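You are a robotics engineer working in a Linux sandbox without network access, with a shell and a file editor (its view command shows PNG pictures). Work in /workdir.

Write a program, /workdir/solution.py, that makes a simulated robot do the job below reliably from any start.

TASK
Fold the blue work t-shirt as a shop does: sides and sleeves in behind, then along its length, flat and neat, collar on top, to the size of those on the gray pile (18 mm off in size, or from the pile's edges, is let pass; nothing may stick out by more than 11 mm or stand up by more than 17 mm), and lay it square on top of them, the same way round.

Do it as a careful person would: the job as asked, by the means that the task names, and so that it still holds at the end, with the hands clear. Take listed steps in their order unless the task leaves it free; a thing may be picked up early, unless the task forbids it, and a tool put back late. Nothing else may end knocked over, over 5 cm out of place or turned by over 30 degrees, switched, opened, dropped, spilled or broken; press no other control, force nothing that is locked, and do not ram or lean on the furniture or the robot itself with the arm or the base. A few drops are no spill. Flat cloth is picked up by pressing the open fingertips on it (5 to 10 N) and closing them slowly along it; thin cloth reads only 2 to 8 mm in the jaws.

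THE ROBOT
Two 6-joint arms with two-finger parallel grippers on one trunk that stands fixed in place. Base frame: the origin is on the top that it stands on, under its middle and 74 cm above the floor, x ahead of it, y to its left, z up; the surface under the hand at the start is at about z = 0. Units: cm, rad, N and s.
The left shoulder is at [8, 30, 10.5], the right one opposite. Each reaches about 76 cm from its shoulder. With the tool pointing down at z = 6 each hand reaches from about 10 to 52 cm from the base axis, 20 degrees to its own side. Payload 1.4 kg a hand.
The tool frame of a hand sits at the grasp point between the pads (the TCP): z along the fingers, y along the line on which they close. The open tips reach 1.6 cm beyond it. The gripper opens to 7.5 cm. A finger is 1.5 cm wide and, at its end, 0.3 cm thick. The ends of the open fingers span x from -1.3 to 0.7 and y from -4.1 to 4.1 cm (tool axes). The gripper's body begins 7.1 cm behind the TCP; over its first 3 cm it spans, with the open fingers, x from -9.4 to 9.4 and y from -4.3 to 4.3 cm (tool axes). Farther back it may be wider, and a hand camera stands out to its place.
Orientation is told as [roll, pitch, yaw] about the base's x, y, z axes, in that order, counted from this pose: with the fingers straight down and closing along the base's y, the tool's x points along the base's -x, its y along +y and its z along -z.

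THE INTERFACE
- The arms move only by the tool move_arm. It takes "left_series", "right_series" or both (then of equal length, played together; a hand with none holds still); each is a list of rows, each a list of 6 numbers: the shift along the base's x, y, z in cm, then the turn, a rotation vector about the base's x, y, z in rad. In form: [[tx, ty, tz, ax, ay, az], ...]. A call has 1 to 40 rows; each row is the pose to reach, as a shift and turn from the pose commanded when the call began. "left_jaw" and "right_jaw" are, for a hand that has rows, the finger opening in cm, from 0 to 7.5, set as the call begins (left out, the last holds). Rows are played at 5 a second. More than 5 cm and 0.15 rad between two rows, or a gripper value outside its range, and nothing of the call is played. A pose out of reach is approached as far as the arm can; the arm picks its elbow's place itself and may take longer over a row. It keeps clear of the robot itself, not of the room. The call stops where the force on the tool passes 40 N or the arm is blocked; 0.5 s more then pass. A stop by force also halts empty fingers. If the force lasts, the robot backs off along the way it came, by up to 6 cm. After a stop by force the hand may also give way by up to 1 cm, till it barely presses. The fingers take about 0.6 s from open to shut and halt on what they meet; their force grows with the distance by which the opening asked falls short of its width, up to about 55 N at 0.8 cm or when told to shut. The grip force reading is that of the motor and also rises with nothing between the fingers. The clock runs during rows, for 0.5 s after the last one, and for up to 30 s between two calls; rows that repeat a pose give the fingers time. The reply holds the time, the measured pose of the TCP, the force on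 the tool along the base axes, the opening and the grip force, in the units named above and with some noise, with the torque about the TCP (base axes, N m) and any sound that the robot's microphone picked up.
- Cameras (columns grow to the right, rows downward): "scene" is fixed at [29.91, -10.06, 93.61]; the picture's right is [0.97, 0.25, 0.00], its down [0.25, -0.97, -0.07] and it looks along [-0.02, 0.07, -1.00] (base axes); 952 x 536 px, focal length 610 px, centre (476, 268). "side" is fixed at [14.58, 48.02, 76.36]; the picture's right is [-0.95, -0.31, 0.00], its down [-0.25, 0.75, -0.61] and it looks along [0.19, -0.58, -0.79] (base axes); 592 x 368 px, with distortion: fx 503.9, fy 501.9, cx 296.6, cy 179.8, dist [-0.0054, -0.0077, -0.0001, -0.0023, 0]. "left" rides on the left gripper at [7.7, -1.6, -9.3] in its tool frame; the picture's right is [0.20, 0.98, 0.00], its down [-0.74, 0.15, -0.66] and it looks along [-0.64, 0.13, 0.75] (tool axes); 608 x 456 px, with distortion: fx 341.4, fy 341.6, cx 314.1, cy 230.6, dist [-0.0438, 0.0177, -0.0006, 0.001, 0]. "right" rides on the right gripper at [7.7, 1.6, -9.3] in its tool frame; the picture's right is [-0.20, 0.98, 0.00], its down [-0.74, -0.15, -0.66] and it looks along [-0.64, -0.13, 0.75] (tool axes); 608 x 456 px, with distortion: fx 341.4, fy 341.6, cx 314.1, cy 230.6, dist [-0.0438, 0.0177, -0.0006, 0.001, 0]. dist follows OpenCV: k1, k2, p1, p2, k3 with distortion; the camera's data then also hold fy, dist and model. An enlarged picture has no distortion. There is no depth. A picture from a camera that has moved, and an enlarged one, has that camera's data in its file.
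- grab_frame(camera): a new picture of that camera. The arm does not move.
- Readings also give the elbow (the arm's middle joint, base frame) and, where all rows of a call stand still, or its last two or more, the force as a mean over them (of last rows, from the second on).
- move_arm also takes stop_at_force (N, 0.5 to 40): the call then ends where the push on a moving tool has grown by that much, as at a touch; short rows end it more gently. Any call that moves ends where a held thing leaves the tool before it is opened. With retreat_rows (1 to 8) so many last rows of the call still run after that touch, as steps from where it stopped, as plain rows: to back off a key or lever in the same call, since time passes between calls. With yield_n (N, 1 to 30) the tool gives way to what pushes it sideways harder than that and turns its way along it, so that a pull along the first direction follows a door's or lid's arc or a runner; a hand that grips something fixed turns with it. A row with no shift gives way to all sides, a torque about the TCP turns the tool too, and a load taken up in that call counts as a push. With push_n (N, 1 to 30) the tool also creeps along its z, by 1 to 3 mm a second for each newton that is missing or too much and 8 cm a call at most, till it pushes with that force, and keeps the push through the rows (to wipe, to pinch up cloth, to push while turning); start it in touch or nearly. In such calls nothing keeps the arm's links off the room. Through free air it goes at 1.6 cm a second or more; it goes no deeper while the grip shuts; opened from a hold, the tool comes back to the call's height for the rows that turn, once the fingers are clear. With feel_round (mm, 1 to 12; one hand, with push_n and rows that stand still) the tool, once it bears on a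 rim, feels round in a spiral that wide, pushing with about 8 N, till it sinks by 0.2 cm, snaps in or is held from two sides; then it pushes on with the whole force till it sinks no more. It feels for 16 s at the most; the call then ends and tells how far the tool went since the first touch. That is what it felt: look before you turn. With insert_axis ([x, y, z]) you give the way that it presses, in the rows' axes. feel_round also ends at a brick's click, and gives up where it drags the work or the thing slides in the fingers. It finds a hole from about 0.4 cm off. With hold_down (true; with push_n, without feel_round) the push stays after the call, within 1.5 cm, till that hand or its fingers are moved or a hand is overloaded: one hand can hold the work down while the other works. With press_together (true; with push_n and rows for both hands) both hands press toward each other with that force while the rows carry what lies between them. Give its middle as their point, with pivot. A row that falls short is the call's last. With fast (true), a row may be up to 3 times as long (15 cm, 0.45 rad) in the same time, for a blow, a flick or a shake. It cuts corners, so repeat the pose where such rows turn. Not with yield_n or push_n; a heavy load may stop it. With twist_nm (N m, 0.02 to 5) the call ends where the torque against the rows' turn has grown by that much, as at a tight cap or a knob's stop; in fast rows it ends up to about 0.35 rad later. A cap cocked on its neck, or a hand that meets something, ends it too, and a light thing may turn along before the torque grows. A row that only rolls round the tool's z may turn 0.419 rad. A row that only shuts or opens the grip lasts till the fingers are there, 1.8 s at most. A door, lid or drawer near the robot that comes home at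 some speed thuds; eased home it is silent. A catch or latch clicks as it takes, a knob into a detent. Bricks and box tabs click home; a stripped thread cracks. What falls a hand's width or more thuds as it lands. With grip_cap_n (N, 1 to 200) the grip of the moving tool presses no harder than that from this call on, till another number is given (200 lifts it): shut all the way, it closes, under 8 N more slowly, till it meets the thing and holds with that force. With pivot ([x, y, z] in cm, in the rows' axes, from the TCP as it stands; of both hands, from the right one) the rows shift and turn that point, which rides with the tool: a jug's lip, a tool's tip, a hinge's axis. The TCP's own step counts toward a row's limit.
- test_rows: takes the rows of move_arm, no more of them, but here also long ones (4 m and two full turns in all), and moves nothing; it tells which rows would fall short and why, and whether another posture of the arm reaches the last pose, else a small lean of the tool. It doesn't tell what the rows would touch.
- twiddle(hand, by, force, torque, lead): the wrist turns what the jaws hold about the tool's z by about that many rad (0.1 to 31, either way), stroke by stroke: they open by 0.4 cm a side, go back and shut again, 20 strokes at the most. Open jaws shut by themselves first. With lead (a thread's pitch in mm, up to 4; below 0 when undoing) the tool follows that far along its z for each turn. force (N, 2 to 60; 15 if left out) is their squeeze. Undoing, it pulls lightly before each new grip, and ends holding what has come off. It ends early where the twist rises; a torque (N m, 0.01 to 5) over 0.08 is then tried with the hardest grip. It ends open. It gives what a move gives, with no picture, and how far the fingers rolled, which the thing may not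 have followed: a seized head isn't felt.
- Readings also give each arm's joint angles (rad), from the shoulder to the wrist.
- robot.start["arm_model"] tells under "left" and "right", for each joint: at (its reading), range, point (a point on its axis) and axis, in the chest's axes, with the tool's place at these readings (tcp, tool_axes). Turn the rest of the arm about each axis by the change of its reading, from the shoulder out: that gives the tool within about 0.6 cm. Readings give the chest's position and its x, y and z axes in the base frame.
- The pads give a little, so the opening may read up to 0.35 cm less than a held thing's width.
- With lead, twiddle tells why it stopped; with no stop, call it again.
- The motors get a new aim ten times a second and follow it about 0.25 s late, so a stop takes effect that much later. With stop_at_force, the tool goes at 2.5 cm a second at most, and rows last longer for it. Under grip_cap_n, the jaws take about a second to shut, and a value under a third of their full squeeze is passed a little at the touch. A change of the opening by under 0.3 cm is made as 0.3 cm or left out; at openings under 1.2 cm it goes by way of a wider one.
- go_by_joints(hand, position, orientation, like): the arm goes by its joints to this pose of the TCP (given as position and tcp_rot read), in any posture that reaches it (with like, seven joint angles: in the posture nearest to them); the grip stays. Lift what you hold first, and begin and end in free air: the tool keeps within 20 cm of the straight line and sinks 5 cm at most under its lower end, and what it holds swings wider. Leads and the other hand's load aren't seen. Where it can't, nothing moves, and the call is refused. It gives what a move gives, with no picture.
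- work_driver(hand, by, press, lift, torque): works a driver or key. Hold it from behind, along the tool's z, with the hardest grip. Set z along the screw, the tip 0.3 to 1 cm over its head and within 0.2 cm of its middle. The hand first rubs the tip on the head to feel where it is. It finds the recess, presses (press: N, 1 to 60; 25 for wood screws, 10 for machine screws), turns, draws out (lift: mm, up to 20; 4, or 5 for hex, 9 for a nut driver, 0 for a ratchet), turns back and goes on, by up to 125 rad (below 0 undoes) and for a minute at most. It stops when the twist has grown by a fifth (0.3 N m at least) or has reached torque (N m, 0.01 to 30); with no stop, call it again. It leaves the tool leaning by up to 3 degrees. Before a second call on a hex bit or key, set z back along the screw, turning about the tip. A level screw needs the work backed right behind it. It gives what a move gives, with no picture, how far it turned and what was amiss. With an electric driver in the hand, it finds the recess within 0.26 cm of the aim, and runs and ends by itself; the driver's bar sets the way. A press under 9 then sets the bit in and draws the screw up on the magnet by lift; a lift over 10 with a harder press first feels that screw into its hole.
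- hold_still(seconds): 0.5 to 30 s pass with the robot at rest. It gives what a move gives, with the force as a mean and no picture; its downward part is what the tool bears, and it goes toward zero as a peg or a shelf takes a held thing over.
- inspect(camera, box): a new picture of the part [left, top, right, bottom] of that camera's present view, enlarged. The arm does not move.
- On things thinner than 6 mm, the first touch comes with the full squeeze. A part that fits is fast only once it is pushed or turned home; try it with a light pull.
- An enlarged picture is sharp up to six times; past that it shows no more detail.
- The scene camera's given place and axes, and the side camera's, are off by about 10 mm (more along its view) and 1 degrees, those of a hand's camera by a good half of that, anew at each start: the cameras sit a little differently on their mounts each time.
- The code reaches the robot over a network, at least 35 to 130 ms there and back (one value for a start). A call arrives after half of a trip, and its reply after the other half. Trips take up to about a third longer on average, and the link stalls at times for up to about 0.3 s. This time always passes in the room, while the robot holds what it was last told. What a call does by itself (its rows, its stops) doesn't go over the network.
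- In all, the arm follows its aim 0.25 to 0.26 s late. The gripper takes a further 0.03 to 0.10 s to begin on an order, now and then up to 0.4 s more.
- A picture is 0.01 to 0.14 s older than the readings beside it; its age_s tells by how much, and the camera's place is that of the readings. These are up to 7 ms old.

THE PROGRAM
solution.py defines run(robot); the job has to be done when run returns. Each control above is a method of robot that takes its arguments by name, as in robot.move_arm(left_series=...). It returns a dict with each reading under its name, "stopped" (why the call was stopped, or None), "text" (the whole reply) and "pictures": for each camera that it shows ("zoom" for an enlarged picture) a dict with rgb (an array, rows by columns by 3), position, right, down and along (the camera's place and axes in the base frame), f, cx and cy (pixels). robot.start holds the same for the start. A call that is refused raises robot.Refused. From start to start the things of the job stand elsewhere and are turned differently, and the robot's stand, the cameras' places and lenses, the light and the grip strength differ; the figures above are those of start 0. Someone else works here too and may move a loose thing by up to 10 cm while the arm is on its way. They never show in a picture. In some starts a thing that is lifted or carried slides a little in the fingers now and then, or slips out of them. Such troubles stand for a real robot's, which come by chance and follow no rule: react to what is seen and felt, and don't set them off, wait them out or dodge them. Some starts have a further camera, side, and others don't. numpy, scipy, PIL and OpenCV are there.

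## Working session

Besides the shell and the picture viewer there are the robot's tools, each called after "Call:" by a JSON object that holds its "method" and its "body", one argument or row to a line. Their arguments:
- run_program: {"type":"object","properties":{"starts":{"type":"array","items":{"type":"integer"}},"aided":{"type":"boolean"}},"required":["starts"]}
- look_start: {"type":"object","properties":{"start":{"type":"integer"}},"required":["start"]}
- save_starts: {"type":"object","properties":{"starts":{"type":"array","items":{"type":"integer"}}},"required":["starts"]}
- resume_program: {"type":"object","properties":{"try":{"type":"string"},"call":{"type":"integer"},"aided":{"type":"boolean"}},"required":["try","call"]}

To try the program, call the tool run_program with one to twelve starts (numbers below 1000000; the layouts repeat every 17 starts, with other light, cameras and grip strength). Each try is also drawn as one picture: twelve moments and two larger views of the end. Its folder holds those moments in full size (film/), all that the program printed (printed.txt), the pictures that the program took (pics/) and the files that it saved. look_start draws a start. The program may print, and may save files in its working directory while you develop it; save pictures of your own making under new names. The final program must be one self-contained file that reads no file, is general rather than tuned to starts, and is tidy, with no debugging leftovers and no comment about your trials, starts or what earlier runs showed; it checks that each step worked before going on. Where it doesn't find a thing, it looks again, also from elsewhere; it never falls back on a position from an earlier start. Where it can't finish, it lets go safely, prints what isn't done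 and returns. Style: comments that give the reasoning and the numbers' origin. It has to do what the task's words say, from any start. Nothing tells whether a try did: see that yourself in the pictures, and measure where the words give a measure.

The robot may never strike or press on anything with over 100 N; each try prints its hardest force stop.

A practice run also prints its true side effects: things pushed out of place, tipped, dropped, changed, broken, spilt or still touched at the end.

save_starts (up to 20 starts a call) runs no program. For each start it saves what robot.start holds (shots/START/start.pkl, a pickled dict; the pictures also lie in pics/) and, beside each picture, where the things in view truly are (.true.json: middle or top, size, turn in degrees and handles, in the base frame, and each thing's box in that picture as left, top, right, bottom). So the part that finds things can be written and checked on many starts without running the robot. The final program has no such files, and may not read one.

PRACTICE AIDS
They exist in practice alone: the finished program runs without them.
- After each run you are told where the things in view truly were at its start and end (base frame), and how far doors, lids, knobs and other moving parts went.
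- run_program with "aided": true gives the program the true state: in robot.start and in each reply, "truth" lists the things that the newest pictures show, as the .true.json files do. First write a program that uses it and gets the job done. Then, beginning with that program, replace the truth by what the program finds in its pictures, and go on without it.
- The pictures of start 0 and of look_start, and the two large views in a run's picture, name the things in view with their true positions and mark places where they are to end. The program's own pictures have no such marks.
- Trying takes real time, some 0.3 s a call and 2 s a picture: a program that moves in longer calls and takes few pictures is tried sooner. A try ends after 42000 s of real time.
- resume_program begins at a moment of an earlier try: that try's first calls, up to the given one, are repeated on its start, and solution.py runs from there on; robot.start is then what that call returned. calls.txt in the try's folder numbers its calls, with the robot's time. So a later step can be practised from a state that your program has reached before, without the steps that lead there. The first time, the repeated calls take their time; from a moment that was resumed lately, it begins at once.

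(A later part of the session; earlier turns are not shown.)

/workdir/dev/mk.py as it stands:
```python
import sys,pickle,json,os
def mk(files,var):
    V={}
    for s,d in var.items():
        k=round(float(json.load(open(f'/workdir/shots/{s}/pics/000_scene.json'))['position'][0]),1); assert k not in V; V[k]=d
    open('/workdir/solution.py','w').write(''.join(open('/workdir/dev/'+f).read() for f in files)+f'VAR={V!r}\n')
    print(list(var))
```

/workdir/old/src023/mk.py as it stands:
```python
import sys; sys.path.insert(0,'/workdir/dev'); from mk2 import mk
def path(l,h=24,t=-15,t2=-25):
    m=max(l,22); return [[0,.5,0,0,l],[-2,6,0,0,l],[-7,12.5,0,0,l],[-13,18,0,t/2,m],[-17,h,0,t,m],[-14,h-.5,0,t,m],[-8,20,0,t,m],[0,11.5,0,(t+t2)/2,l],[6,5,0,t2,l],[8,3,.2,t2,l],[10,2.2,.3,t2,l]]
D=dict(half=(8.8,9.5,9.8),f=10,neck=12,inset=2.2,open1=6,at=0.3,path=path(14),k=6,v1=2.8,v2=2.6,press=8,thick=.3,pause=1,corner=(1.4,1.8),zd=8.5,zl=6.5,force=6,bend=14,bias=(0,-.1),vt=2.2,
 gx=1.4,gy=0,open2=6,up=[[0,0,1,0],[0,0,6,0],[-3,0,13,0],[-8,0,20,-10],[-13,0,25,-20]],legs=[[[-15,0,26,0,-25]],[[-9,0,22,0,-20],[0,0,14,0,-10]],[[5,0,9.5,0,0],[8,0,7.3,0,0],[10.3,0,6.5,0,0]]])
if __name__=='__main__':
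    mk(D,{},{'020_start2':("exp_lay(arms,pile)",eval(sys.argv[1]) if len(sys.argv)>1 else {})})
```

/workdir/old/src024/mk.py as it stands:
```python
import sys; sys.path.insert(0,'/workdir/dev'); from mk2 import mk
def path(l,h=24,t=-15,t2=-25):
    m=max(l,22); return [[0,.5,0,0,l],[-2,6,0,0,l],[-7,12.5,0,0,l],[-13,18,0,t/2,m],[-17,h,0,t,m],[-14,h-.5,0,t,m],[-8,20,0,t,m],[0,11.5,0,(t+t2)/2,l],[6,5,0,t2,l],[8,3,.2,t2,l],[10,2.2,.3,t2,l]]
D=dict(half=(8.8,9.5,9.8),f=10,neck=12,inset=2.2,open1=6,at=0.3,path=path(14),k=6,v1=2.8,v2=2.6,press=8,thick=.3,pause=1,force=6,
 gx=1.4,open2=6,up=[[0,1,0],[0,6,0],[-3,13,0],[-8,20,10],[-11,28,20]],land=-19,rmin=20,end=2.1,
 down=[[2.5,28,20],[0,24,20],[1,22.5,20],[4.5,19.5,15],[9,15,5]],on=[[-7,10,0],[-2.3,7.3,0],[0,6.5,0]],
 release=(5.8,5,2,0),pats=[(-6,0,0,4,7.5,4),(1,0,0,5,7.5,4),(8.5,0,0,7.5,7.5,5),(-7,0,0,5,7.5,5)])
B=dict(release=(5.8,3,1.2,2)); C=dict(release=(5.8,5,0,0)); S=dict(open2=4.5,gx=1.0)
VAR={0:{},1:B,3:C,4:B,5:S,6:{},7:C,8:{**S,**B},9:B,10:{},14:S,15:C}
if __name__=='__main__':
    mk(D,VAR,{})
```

View /tmp/a.png

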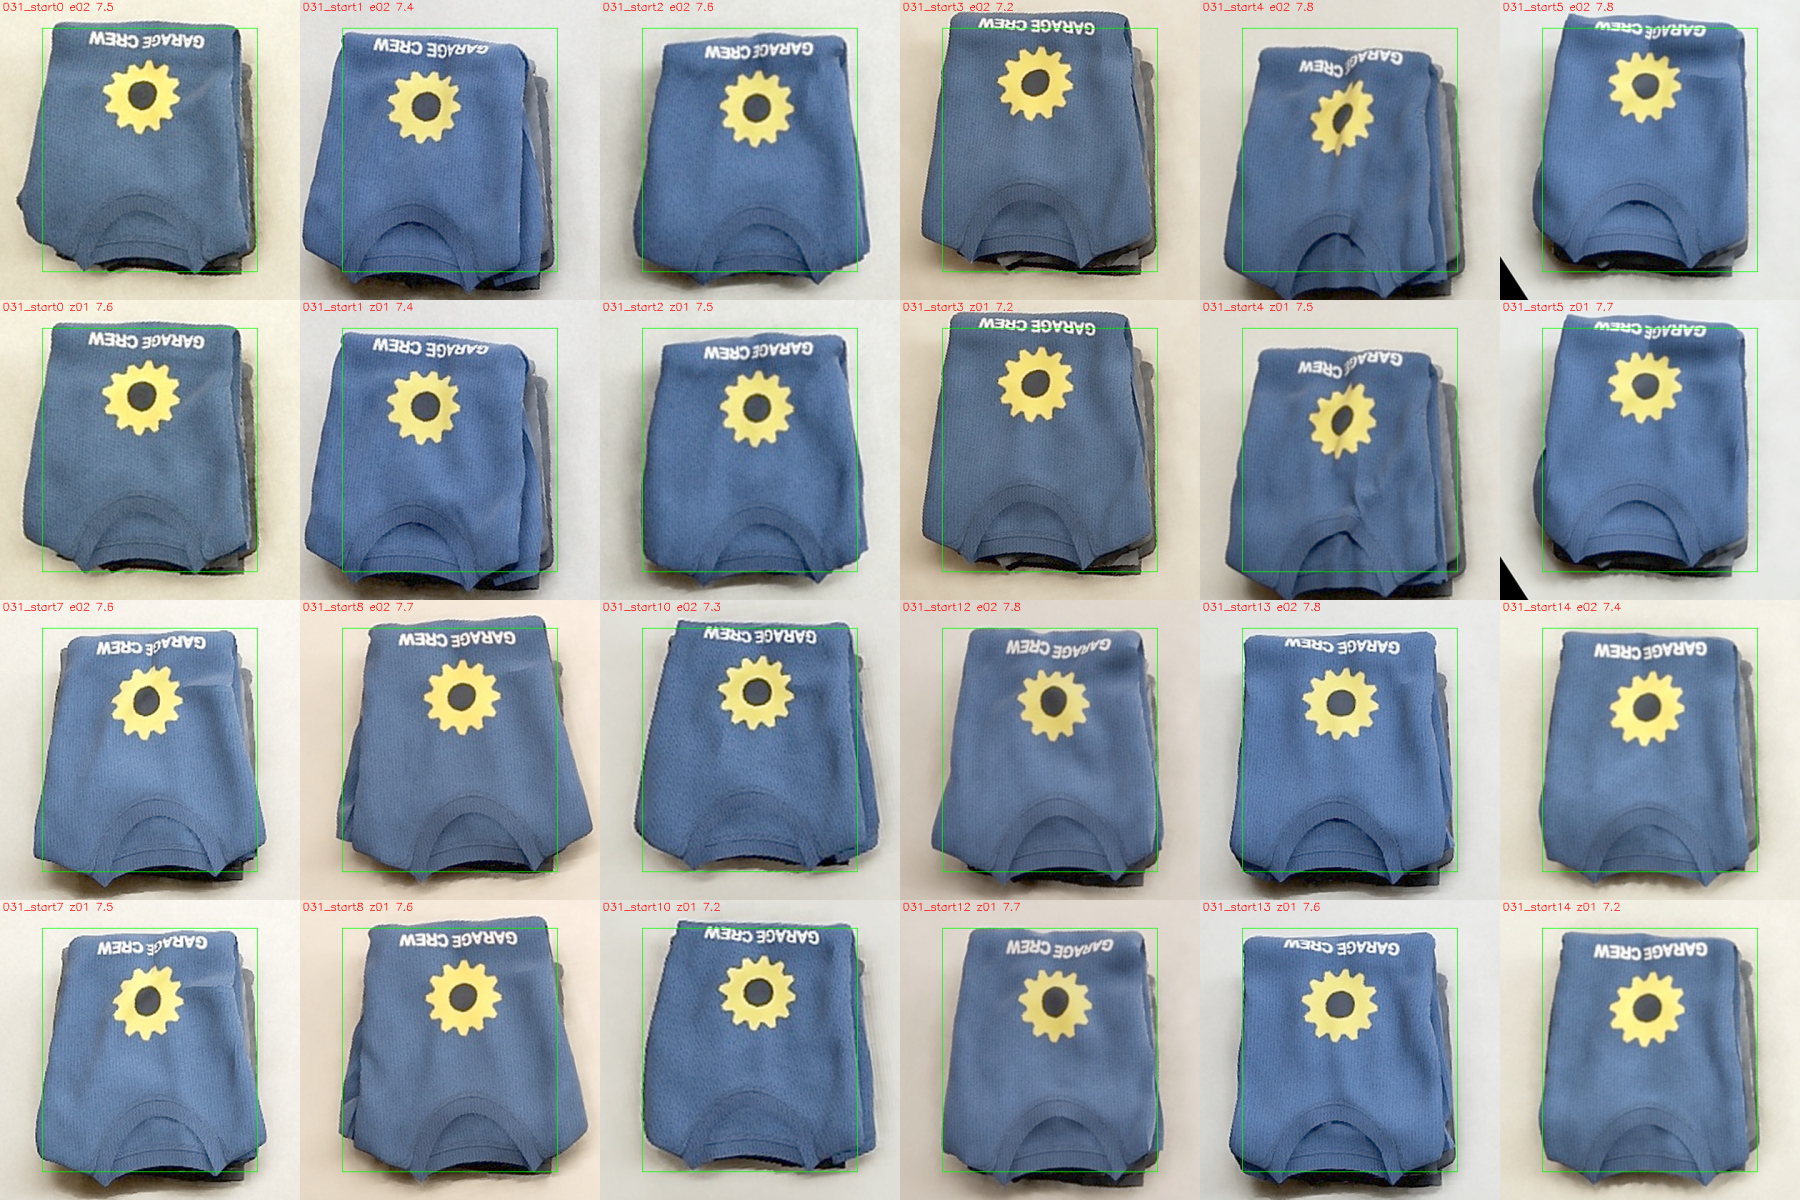

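```bash
cd /workdir; ls; ls src dev; wc -l src/*; cat /tmp/mk.py
```

```text
dev
old
pics
runs
shots
solution.py
src
start0
dev:
base0.py
base1.py
base2.py
base3.py
base4.py
c6.py
c7.py
crop.py
crop2.py
debug.py
drag.py
e1.py
e2.py
e3.py
e4.py
e5.py
e6.py
e7.py
ev.py
fake.py
fake2.py
fx.py
kin.py
mk.py
mk028.py
mk029.py
mk030.py
mk031.py
mk2.py
mk_run.py
mont.py
off.py
own.py
p1.py
p2.py
pinchlog.py
pk.py
pnp.py
pnp2.py
reg.py
side.py
stops.py
strip.py
top.py
top2.py
tr.py
tr2.py
tr3.py
vis0.py

src:
1_base.py
2_arm.py
3_vision.py
4_arms.py
5_job.py
   73 src/1_base.py
  161 src/2_arm.py
  356 src/3_vision.py
  163 src/4_arms.py
  471 src/5_job.py
 1224 total
import sys; sys.path.insert(0,'/workdir/dev'); from mk2 import mk
import numpy as np
L=31
up=[[0,.5,0,0,L],[-2,6,0,0,L],[-5.5,13,0,5,L],[-9,19,0,10,L],[-11,25,0,16,L],[-11.3,27.5,0,16,L]]
def down(d=-1.5):
    z=.55*d
    return [[-16+d*.6,27.7+z/2,0,20,L],[-13.5+d,27+z,0,18,L],[-8.3+d,24.1+z/2,0,12,L],[-.3+d,15.6,0,5,L],[5.7+d/2,9.1,0,0,L],[7.7,7.1,.2,0,L],[9.7,6.3,.4,0,L]]
pats=[(10,4,0,8),(10,-4,0,8),(-2,4,0,10),(-2,-4,0,10)]
TWO=[(90,(37,-11,28),[[17,-5.5],[-14,5.5]],[-90,-60],[20,0]),(30,(39,-17.5,4),[[-10,5],[20,-4]],[-100,0],[35,20])]
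D=dict(half=(9.1,9.1,9.3),turn=TWO,sf=6,open=6,ph=-3,px=(38,39.5),gap=31,grip=4.6,at=1.0,up=up,down=down(),bias=(.6,-.1,1.2),v1=2.8,v2=1.0,vs=2.1,taut=0,pats=pats,sq=('B',2.5,12,10.2,(-10.5,-5.5)))
g=[1,1,0,1,1,1,0,0,0,1,0]; PB=[np.roll(g,i) for i in range(11)]+[np.zeros(11,int)]
VAR={}
for n,r in zip([0,1,2,3,4,5,7,8,10,12,13,14],PB):
    sq=('A',2.5,-10 if r[5] else 0,10.6,(-7,)) if r[4] else ('B',2.5,0 if r[5] else 12,10.2,(-10.5,-5.5))
    VAR[n]=dict(taut=1.4*int(r[0]),grip=5.2 if r[1] else 4.3,half=(9.3 if r[2] else 8.7,9.1,9.3),open=7.5 if r[3] else 6,sq=sq,code=''.join(map(str,r[:6])))
if __name__=='__main__':
    mk(D,VAR,{}); print({n:v['code'] for n,v in VAR.items()})
```

```bash
cd /workdir; cat src/5_job.py
```

```text
# ---------------------------------------------------------------- finding things

def over(pose, points, z, yaw, tilt=0.0, lean=0.0):
    """States for both hands, from places and yaws in the pose's own axes."""
    states = np.zeros((2, 6))
    states[:, :2], states[:, 2] = to_base(pose, points), z
    states[:, 3], states[:, 4], states[:, 5] = pose[2] + np.asarray(yaw), tilt, lean
    return states


def left_only(state):
    return np.array([state, PARKED[0, RIGHT]])


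def observe(arms, find, what):
    """What find() makes of the scene with the hands out of the way, and that view."""
    for place in PARKED:
        arms.travel(arms.reachable(place))
        view = arms.look("scene")
        found = find(view)
        if found is not None:
            return found, view
    raise GiveUp(what + " is not to be seen")


def survey(arms):
    """Calibrate cameras and hands on the spread shirt."""
    # Each hand's camera looks at its end of the shirt twice, turned by 35 degrees in between,
    # which tells the error of its mount from that of the wrist.
    stops = [([[38, 4], [8, 5]], rad([-115, -65])), ([[42, 0], [10, 0]], rad([-150, -30]))]
    for _ in range(3):
        shirt, view = observe(arms, find_spread_shirt, "the spread blue shirt")
        if abs(wrap(shirt[2] - np.pi / 2)) > rad(45):
            raise GiveUp("the shirt doesn't lie with its hem to the left hand and its collar to the right")
        views = [view]
        for points, yaws in stops:
            arms.travel(arms.reachable(over(shirt, points, 13, yaws)), **jaws(BOTH, 0))
            views += [arms.look(camera) for camera in ("left", "right", "scene")]
        _, mounts, slack, share = calibrate(views, shirt)
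        log("cal", share, np.degrees(slack[:, :3]).ravel(), slack[:, 3:].ravel())
        if share > 0.7:
            arms.learn(mounts, slack)
            return
    raise GiveUp("the cameras don't agree on where the shirt lies")


def above(arms, pose):
    """The left hand's place for a picture of a whole folded shirt from 36 cm, past its shut fingers."""
    away = pose[:2] - FEET[LEFT]
    place = FEET[LEFT] + max(np.linalg.norm(away) - 9, 27) * unit(heading(away))
    return arms.reachable(left_only(np.r_[place, 26, heading(away) + rad(100), rad(-28), rad(-23)]))


def locate_pile(arms, expected=None):
    """The pile's pose in the scene picture.  If too little of it shows there, the left camera seeks it."""
    arms.travel(arms.reachable(PARKED[1]), **jaws([LEFT], 0))
    scene = arms.look("scene")
    pile = find_pile(scene)
    if pile is None and expected is not None:
        pile = pile_near(scene, expected)
    for place in ([42, 40, 0], [45, 20, 0], [38, 55, 0], [30, 35, 0]):
        if pile is None:
            arms.travel(above(arms, np.array(place)))
            rough = find_pile(arms.look("left"))
            pile = None if rough is None else pile_near(scene, rough)
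            log("SEEK", rough, pile)
    if pile is None:
        raise GiveUp("the gray pile is not to be seen")
    log("pile", pile)
    return pile


def approach(arms, hands, find, what, plan, opening, floor):
    """Find the cloth, plan on it and bring the hands over their grips; anew if it has been moved."""
    for _ in range(4):
        found, before = observe(arms, find, what)
        legs = plan(found)
        arms.travel(arms.at_height(hands, floor + 3, legs[0][0]), **jaws(hands, opening))
        hull = cv2.convexHull(blue_outline(before, floor).astype(np.float32))[:, 0]
        now = blue_outline(arms.look("scene"), floor)
        now = now[before.clear(before.sights_to(now, floor))]
        if np.sum(outside(hull, now) > 1.0) < 10:
            return found, legs
        log("MOVED")
    raise GiveUp(what + " doesn't stay in its place")


def plan_legs(arms, legs, level=False):
    """Settle the legs of one hold together.

    The first row stands for the pinch and the last 3 cm down to it; there both fingers must be level.
    """
    rows = np.concatenate([legs[0][:1] + [0, 0, 3, 0, 0, 0]] + [leg[1:] for leg in legs])
    stiffness = np.tile([3, 1e4, 0.6] if level else [3, 0.3, 0.6], (len(rows), 2, 1))
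    stiffness[0] = [10, 1e4, 3]
    rows = settle(rows, stiffness, arms.slack)
    ends = np.cumsum([0] + [len(leg) - 1 for leg in legs])
    return [rows[a:b + 1] for a, b in zip(ends, ends[1:])]


def plan_slide(arms, hands, z, poses, places, yaws, leans=0.0):
    rows = [over(pose, places, z, yaws, 0, leans) for a, b in zip(poses, poses[1:]) for pose in np.linspace(a, b, 6)]
    return plan_legs(arms, [paced([row if hands == BOTH else left_only(row[LEFT]) for row in rows], 2.0, 0.07)], True)


def slide(arms, hands, z, rows, force):
    """Slide cloth over the table under spread fingertips, which start just above it.

    Cloth grips cloth better than it grips the table, so all layers go along.
    """
    arms.press(hands, z, force)
    here = arms.where()
    for hand in hands:
        give = np.linalg.norm(rows[:, hand, :2] - FEET[hand], axis=1)
        rows[:, hand, 2] = here[hand, 2] - force * give / 225
    arms.play(rows)
    snap(arms, "scene")
    arms.play(arms.steer([arms.at_height(hands, z + 4)], 2.2))


# ---------------------------------------------------------------- the sides

FAR, NEAR = -1, 1    # the sign of each side in the shirt's own axes


def with_sides_in(sides):
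    """The shirt's outline with those sides folded away."""
    across = np.clip(SHIRT[:, 1], -10 if FAR in sides else -99, 10 if NEAR in sides else 99)
    return np.c_[SHIRT[:, 0], across]


def plan_side(arms, shirt, side, inset):
    """Lift the line of the fold until the side hangs, carry it inward, and lay it back outward.

    The hanging side meets the table on the inner side of the line, so it ends up behind the front.
    """
    half = np.array([V['half'][0], V['half'][1 if side == FAR else 2]]) - inset
    grips = np.c_[[44.15, 3.35], side * half]
    # Each row: inward and up at the hem, inward and up at the shoulder, degrees of tilt.  The heights
    # are what hangs from each hand: 8 cm of side at the hem, 18 cm of sleeve at the shoulder.
    path = np.array([[0, 0.4, 0, 0.4, 0], [1, 3.5, 1.5, 6, 0], [3, 6.5, 5, 12, 0], [6, 8.7, 10, 16.5, 6],
                     [10.2, 9.2, 15, 17.3, 15], [9.2, 5.7, 14, 15.5, 21], [5, 4.5, 7, 12, 30],
                     [1.5, 3.2, 2, 7, 30], [-1.5, 2, -1.5, 2.8, 30], [-3, 1.5, -3, 1.5, 30]])
    path[3:6, 2:4] += (10.35 - (V['half'][1] + V['half'][2]) / 2) * np.array([[0, .8], [.6, .8], [.6, .6]])
    path[3:7, :2] += (9.6 - V['half'][0]) * np.array([[0, 1], [1, 1], [1, .9], [.6, .5]])
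    if side == FAR:    # a hem that lies near the robot is drawn farther out, to leave room for the hand
        path[5:, 0] -= np.clip(31 - to_base(shirt, [48, 0])[0], 0, 10) * np.array([0.1, 0.35, 0.65, 0.9, 1])
    # The cameras point away from each other, unless the right wrist can't roll that far.
    roll = wrap(shirt[2] - heading(to_base(shirt, grips[RIGHT] + [0, 3]) - FEET[RIGHT]))
    yaws = np.array([-np.pi, -np.pi if roll > rad(118) else 0])
    way, span = [], np.linalg.norm(grips[LEFT] - grips[RIGHT])
    for row in path:
        points = grips - np.outer(row[[0, 2]], [0, side])
        points[LEFT, 0] -= span - np.sqrt(span ** 2 - np.sum((row[:2] - row[2:4]) ** 2))
        points[:, 0] += np.array([0.5, -0.5]) * V['taut'] * bool(way)
        way.append(over(shirt, points, row[[1, 3]], yaws, -side * np.cos(yaws) * rad(row[4])))
    return plan_legs(arms, [paced(way[:5], 2.1), paced(way[4:], V['vs'])])


def fold_side(arms, side, done):
    before, after = with_sides_in(done), with_sides_in(done + [side])
    for inset in (0, 1):
        _, (up, down) = approach(arms, BOTH, lambda view: find_spread_shirt(view, before), "the blue shirt",
                                 lambda shirt: plan_side(arms, shirt, side, inset), 4, SHIRT_Z)
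        arms.pinch(BOTH, 4, SHIRT_Z, 8.5, EMPTY)
        arms.carry([], down if arms.carry(BOTH, up) else up[::-1])    # if a hand has lost it, it is laid back
        arms.let_go(3.5)
        shirt, view = observe(arms, lambda view: find_spread_shirt(view, after, 0.5), "the blue shirt")
        across = to_own(shirt, blue_outline(view, SHIRT_Z))[:, 1]
        edge = max(np.sort(folded * across)[-4] for folded in done + [side])
        log("side", side, shirt, edge)
        if edge < 12.5:
            return
    raise GiveUp("a side or sleeve still shows")


# ---------------------------------------------------------------- strip and pile side by side
# A folded shirt that hangs from one hand falls open, and only the left hand reaches the pile.  So
# the pile is fetched to where both hands reach it, the last fold is laid on it, and it is put back.

STRIP_Z = 0.6
LAG = 0.8    # by which the soft joints leave a slid thing short


def find_strip(view):
    return find_folded(view, STRIP_Z, 0.1)


def turn_strip(arms, home):
    """Turn the strip to point away from the robot, before the right arm and clear of the pile.

    Cloth ahead of the fingers would wrinkle, so each end is led by the edge that goes first.  The
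    hem end leaves the left hand's reach halfway, where the hands change ends.
    """
    for before, goal, places, yaws, leans in V['turn']:
        def plan(strip):
            return plan_slide(arms, BOTH, STRIP_Z, [strip[0], np.r_[goal[:2], rad(goal[2])]], places, rad(yaws), rad(leans))

        _, (rows,) = approach(arms, BOTH, lambda view: find_folded(view, STRIP_Z, rad(before)), "the narrowed shirt",
                              plan, 7.5, STRIP_Z)
        slide(arms, BOTH, STRIP_Z, rows, V['sf'])


def beside(strip, home):
    """The pile's place for the last fold: 2.5 cm left of the strip, as straight below home as the hands reach."""
    pose, (left, _, _), _ = strip
    angle = rad(V['ph'])
    place = np.array([np.clip(home[0] + (home[1] - 11) * np.tan((angle + home[2]) / 2), *V['px']), 0, angle])
    rim = to_own(pose, to_base(place, FOLDED))
    place[1] = max(np.max(np.polyval(left, rim[:, 0]) + 2.5 - rim[:, 1]) / np.cos(pose[2]), pose[1] + V['gap'])
    return place


def arc(start, end):
    """Poses on the even turn from start to end and on by the lag; and where to lead the pile for it.

    Friction acts on the pile as on a ring of 8.8 cm radius.  So it turns about a pivot at distance
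    r when it is led by the point at 8.8 ** 2 / r on the other side of its middle.
    """
    turn, chord = wrap(end[2] - start[2]) + 1e-6, end[:2] - start[:2]
    length = np.linalg.norm(chord) + 1e-6
    shares = np.linspace(0, 1 + LAG / max(length, 2), 7)
    places = length * np.sin(shares * turn / 2) / np.sin(turn / 2) * unit(heading(chord) + (shares - 1) * turn / 2).T
    lead = np.clip(8.8 ** 2 * turn / length, -6, 6) * unit(heading(chord) - start[2] - (turn + np.pi) / 2)
    return start + np.c_[places.T, shares * turn], lead


def slide_pile(arms, pile, goal):
    """Slide the pile under the left hand's fingertips.  False if it no longer lies where it was seen."""
    poses, lead = arc(pile, goal)
    (rows,) = plan_slide(arms, [LEFT], PILE_Z, poses, lead, 0)
    arms.travel(arms.at_height([LEFT], PILE_Z + 4, rows[0]), **jaws([LEFT], 7.5))
    misses = [np.linalg.norm(to_own(pile, gear) - PILE_GEAR) for gear, _ in arms.look("left").gears(PILE_Z)]
    log("gears", misses)
    if 3.5 < min(misses, default=0) < 14:
        return False
    slide(arms, [LEFT], PILE_Z, rows, 8)
    return True


def fetch_pile(arms, places):
    """Bring the pile beside the strip.  places holds its home, and gets each later pose added."""
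    for _ in range(4):
        strip, view = observe(arms, find_strip, "the narrowed shirt")
        goal = beside(strip, places[0])
        if len(places) > 1:
            seen = find_pile(view)
            places[-1] = locate_pile(arms, places[-1]) if seen is None else seen
            miss = places[-1] - goal
            log("BESIDE", goal, miss * [1, 1, 57.3], "strip", strip[0])
            if abs(miss[0]) < 2.5 and -1.3 < miss[1] < 2.5 and abs(miss[2]) < rad(12):
                return
        if slide_pile(arms, places[-1], goal):
            places.append(goal)
        else:
            places[-1] = locate_pile(arms)
    raise GiveUp("the pile doesn't come within reach of both hands")


# ---------------------------------------------------------------- the length

def find_fold_line(view):
    """The pose of the strip's middle, where it is to be folded, and its half width there; or None.

    The lettering tells the weave's direction even where the strip lies a little bent.
    """
    strip = find_strip(view)
    if strip is None or strip[2] < 21:
        return None
    letters = lettering(view, strip[0], 0.8)
    log("letters", None if letters is None else np.r_[to_own(strip[0], letters[:2]), np.degrees(letters[2] - strip[0][2])], strip[0], 2 * strip[2])
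    line = shifted(strip[0], [0.4, 0]) if letters is None else shifted(letters, [V['at'], 0])
    left, right = (side_line(to_own(line, blue_outline(view, STRIP_Z)), side, -6, 6) for side in (1, -1))
    if left is None or right is None:
        return None
    return shifted(line, [0, (left[1] + right[1]) / 2]), (left[1] - right[1]) / 2


def across_strip(pose, half_width, path):
    """States for both hands; each row of the path is forward, up, apart, and degrees of tilt and lean."""
    return [over(pose, [[on, side * (V['grip'] + apart)] for side in (1, -1)], z, rad([-90, 90]),
                 rad([tilt, -tilt]), rad(lean)) for on, z, apart, tilt, lean in path]


def plan_lift(arms, line, half_width):
    """Lift the strip by its middle until both halves hang free, above the height of the pile."""
    return plan_legs(arms, [paced(across_strip(line, half_width, V['up']), V['v1'], 0.12)])


def plan_lay(arms, pile, half_width):
    """Let the hanging ends meet the pile's back edge, and lay both halves forward from there."""
    rows = paced([arms.aim, *across_strip(shifted(pile, V['bias'][:2]) + [0, 0, rad(V['bias'][2])], half_width, V['down'])], V['v2'], 0.12)
    stiffness = np.tile([3, 0.3, 0.6], (len(rows), 2, 1))
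    stiffness[0], stiffness[-4:] = 1e4, 3
    return settle(rows, stiffness, arms.slack)


def fold_length(arms, places):
    """Fold the strip in half, onto the pile."""
    for _ in range(3):
        (line, half_width), (up,) = approach(arms, BOTH, find_fold_line, "the narrowed shirt",
                                             lambda found: plan_lift(arms, *found), V['open'], STRIP_Z)
        log("strip", line, half_width)
        arms.pinch(BOTH, V['open'], 0.5, 8, 0.3)
        held = arms.carry(BOTH, up)
        if held:
            # The hands hide part of the pile now, so this look only tells whether it has been moved.
            seen = pile_near(arms.look("scene"), places[-1])
            log("AGAIN", None if seen is None else (seen - places[-1]) * [1, 1, 57.3])
            if seen is not None and np.linalg.norm(seen[:2] - places[-1][:2]) > 1.2:
                places.append(seen)
            rows = plan_lay(arms, places[-1], half_width)
            if V.get('split'):
                k = np.linalg.norm((rows[:, :, :2].mean(1) - to_base(places[-1], [V['split'], 0])), axis=1).argmin()
                arms.carry([], rows[:k + 1]); snap(arms, "scene", "side", "left", "right"); rows = rows[k:]
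            arms.carry([], rows)
            snap(arms, "scene")
        else:
            arms.carry([], up[::-1])
        arms.let_go(4)
        if held:
            return
    raise GiveUp("the shirt slips from the fingers")


def left_over(pose, x, y, z, yaw):
    return left_only(over(pose, [x, y], z, yaw)[LEFT])


def square(arms, pile):
    """Nudge both sides in to the pile's, as one squares a stack between the flat hands."""
    kind, z, tilt, reach, xs = V['sq']
    if kind == 'B':
        def at(x, half, z):
            return over(pile, [[x, half], [x, -half]], z, 0, rad([-tilt, tilt]))
        way = [at(xs[0], 15.5, 9)] + [at(x, half, z) for x in xs for half in (15, reach, reach, 14)] + [at(xs[-1], 15, 9)]
        (rows,) = plan_legs(arms, [paced(way, 1.2)])
        arms.travel(rows[0], 11, **jaws(BOTH, 0))
        arms.carry([], rows)
        arms.travel(arms.reachable(PARKED[0]), 11)
        snap(arms, "scene")
    else:
        for side in (1, -1):
            def at(half, z):
                return left_only(over(pile, [xs[0], side * half], z, side * np.pi / 2, 0, rad(-tilt))[LEFT])
            (rows,) = plan_legs(arms, [paced([at(16, 9), at(15.5, z), at(reach, z), at(15, z), at(15.5, 9)], 1.2)], True)
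            arms.travel(rows[0], 11, **jaws([LEFT], 5))
            arms.carry([], rows)
        arms.travel(arms.reachable(PARKED[0]), 11)
        snap(arms, "scene")


def pat(arms, pile, spots):
    """Press the fold flat, where the pinches have left it standing."""
    for x, y, yaw, force in spots:
        arms.travel(settle([left_over(pile, x, y, 10, rad(yaw))], [3, 1e4, 0.3], arms.slack)[0], 10, **jaws([LEFT], 7.5))
        arms.press([LEFT], 5.2, force)
        arms.play(arms.steer([arms.at_height([LEFT], 10)], 2.5))


def outline_on(view, pile):
    """The outline of the shirt on the pile, in the pile's axes; None unless it shows all round."""
    points = to_own(pile, folded_outline(view, pile))
    return as_polygon(points) if len(np.unique(np.floor(heading(points) / rad(20)))) >= 16 else None


def edges_off(outline):
    """By how much the shirt's back, right, front and left edges stand out beyond the pile's."""
    return np.r_[-outline.min(0), outline.max(0)] - np.tile(HALF_SIZE, 2)


# ---------------------------------------------------------------- the pile's way home

def next_stop(pile, home):
    """The end of the next push.  Pushed on its right side, the pile can only go to its own left.

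    A long way is made of two arcs that join smoothly.  The last arc can't mend both place and
    heading, so it goes by the place while that is far and by the heading when it is near.
    """
    chord = home[:2] - pile[:2]
    length, veer, turn = np.linalg.norm(chord), wrap(heading(chord) - np.pi / 2 - pile[2]), wrap(home[2] - pile[2])
    if length > 20:
        length, turn = length / 2 / np.cos(turn / 4), 2 * veer - turn / 2
    else:
        turn += np.clip((2 * veer - turn) * length ** 2 / (length ** 2 + 12 ** 2), -0.25, 0.25)
        length *= np.cos(veer - turn / 2)
    return np.r_[pile[:2] + length * unit(pile[2] + (np.pi + turn) / 2), pile[2] + turn], length


def push_pile(arms, pile, goal):
    """Push the pile by its right side, with both fingers just above the table and leaning away from it."""
    poses, lead = arc(pile, goal)

    def outside_of(pose, gap, z):
        state = left_over(pose, 0.6 * lead[0] - 0.5, -HALF_SIZE[1] - 0.5 - gap, z, -np.pi / 2)
        return state + [[0, 0, 0, 0, 0, rad(-15)], [0] * 6]

    way = [outside_of(pile, 2.8, 2), outside_of(pile, 2.3, 0.9), *(outside_of(pose, 0, 0.9) for pose in poses),
           outside_of(poses[-1], 2, 1.5), outside_of(poses[-1], 2.8, 6)]
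    (rows,) = plan_legs(arms, [paced(way, 1.7)], True)
    arms.travel(rows[0], 12, **jaws([LEFT], 7.5))
    arms.carry([], rows)


def put_back(arms, pile, home, outline):
    """Push the pile home; the outline of the shirt on top, if there is one, tells where it has got to."""
    def find(view, expected):
        return pile_near(view, expected) if outline is None else find_shape(view, outline, expected)

    for _ in range(4):
        goal, length = next_stop(pile, home)
        if length < 2:
            break
        push_pile(arms, pile, goal)
        arms.travel(arms.reachable(PARKED[1]), 13, **jaws([LEFT], 0))
        pile = find(arms.look("scene"), goal)
        if pile is None:
            arms.travel(above(arms, goal), 13)
            pile = find(arms.look("left"), goal)
        if pile is None:
            return False
        log("BACK", goal, to_own(goal, pile[:2]), np.degrees(pile[2] - goal[2]), "home", to_own(home, pile[:2]), np.degrees(pile[2] - home[2]))
    return np.linalg.norm(pile[:2] - home[:2]) < 5 and abs(wrap(pile[2] - home[2])) < rad(30)


# ---------------------------------------------------------------- the job

def fold_onto_pile(arms):
    places, outline = [locate_pile(arms)], None
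    turn_strip(arms, places[0])
    try:
        STAGE[:] = ['q', 0]
        fetch_pile(arms, places)
        STAGE[:] = ['g', 0]
        fold_length(arms, places)
        STAGE[:] = ['e', 0]
        arms.travel(arms.reachable(arms.at_height(BOTH, 12)), 12)
        snap(arms, "scene")
        pat(arms, places[-1], V['pats'][:2])
        arms.travel(arms.reachable(PARKED[0]), 11)
        snap(arms, "scene")
        square(arms, places[-1])
        pat(arms, places[-1], V['pats'][2:])
        outline, _ = observe(arms, lambda view: outline_on(view, places[-1]), "the shirt on the pile")
        log("JUDGE", edges_off(outline))
        snap(arms, "side")
    finally:
        STAGE[:] = ['f', 0]
        if V.get('back') and len(places) > 1 and not put_back(arms, places[-1], places[0], outline):
            raise GiveUp("the pile isn't seen to be back in its place")
    if abs(edges_off(outline)).max() > 1.8:
        raise GiveUp("an edge of the shirt is %.1f cm off the pile's" % abs(edges_off(outline)).max())


def run(robot):
    arms = Arms(robot)
    to_do = ["folding the sides in", "folding the shirt along its length", "laying it square on the pile"]
    try:
        survey(arms)
        fold_side(arms, FAR, [])
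        fold_side(arms, NEAR, [FAR])
        to_do.pop(0)
        fold_onto_pile(arms)
        print("Done: the folded shirt lies on the pile.")
    except (GiveUp, robot.Refused) as reason:
        print("Not done: %s (%s)." % (", ".join(to_do), reason))
    try:
        arms.set_jaws(BOTH, 5)
        arms.travel(arms.reachable(PARKED[1]), 14)
    except (GiveUp, robot.Refused) as reason:
        print("The hands are open but not parked (%s)." % reason)
```

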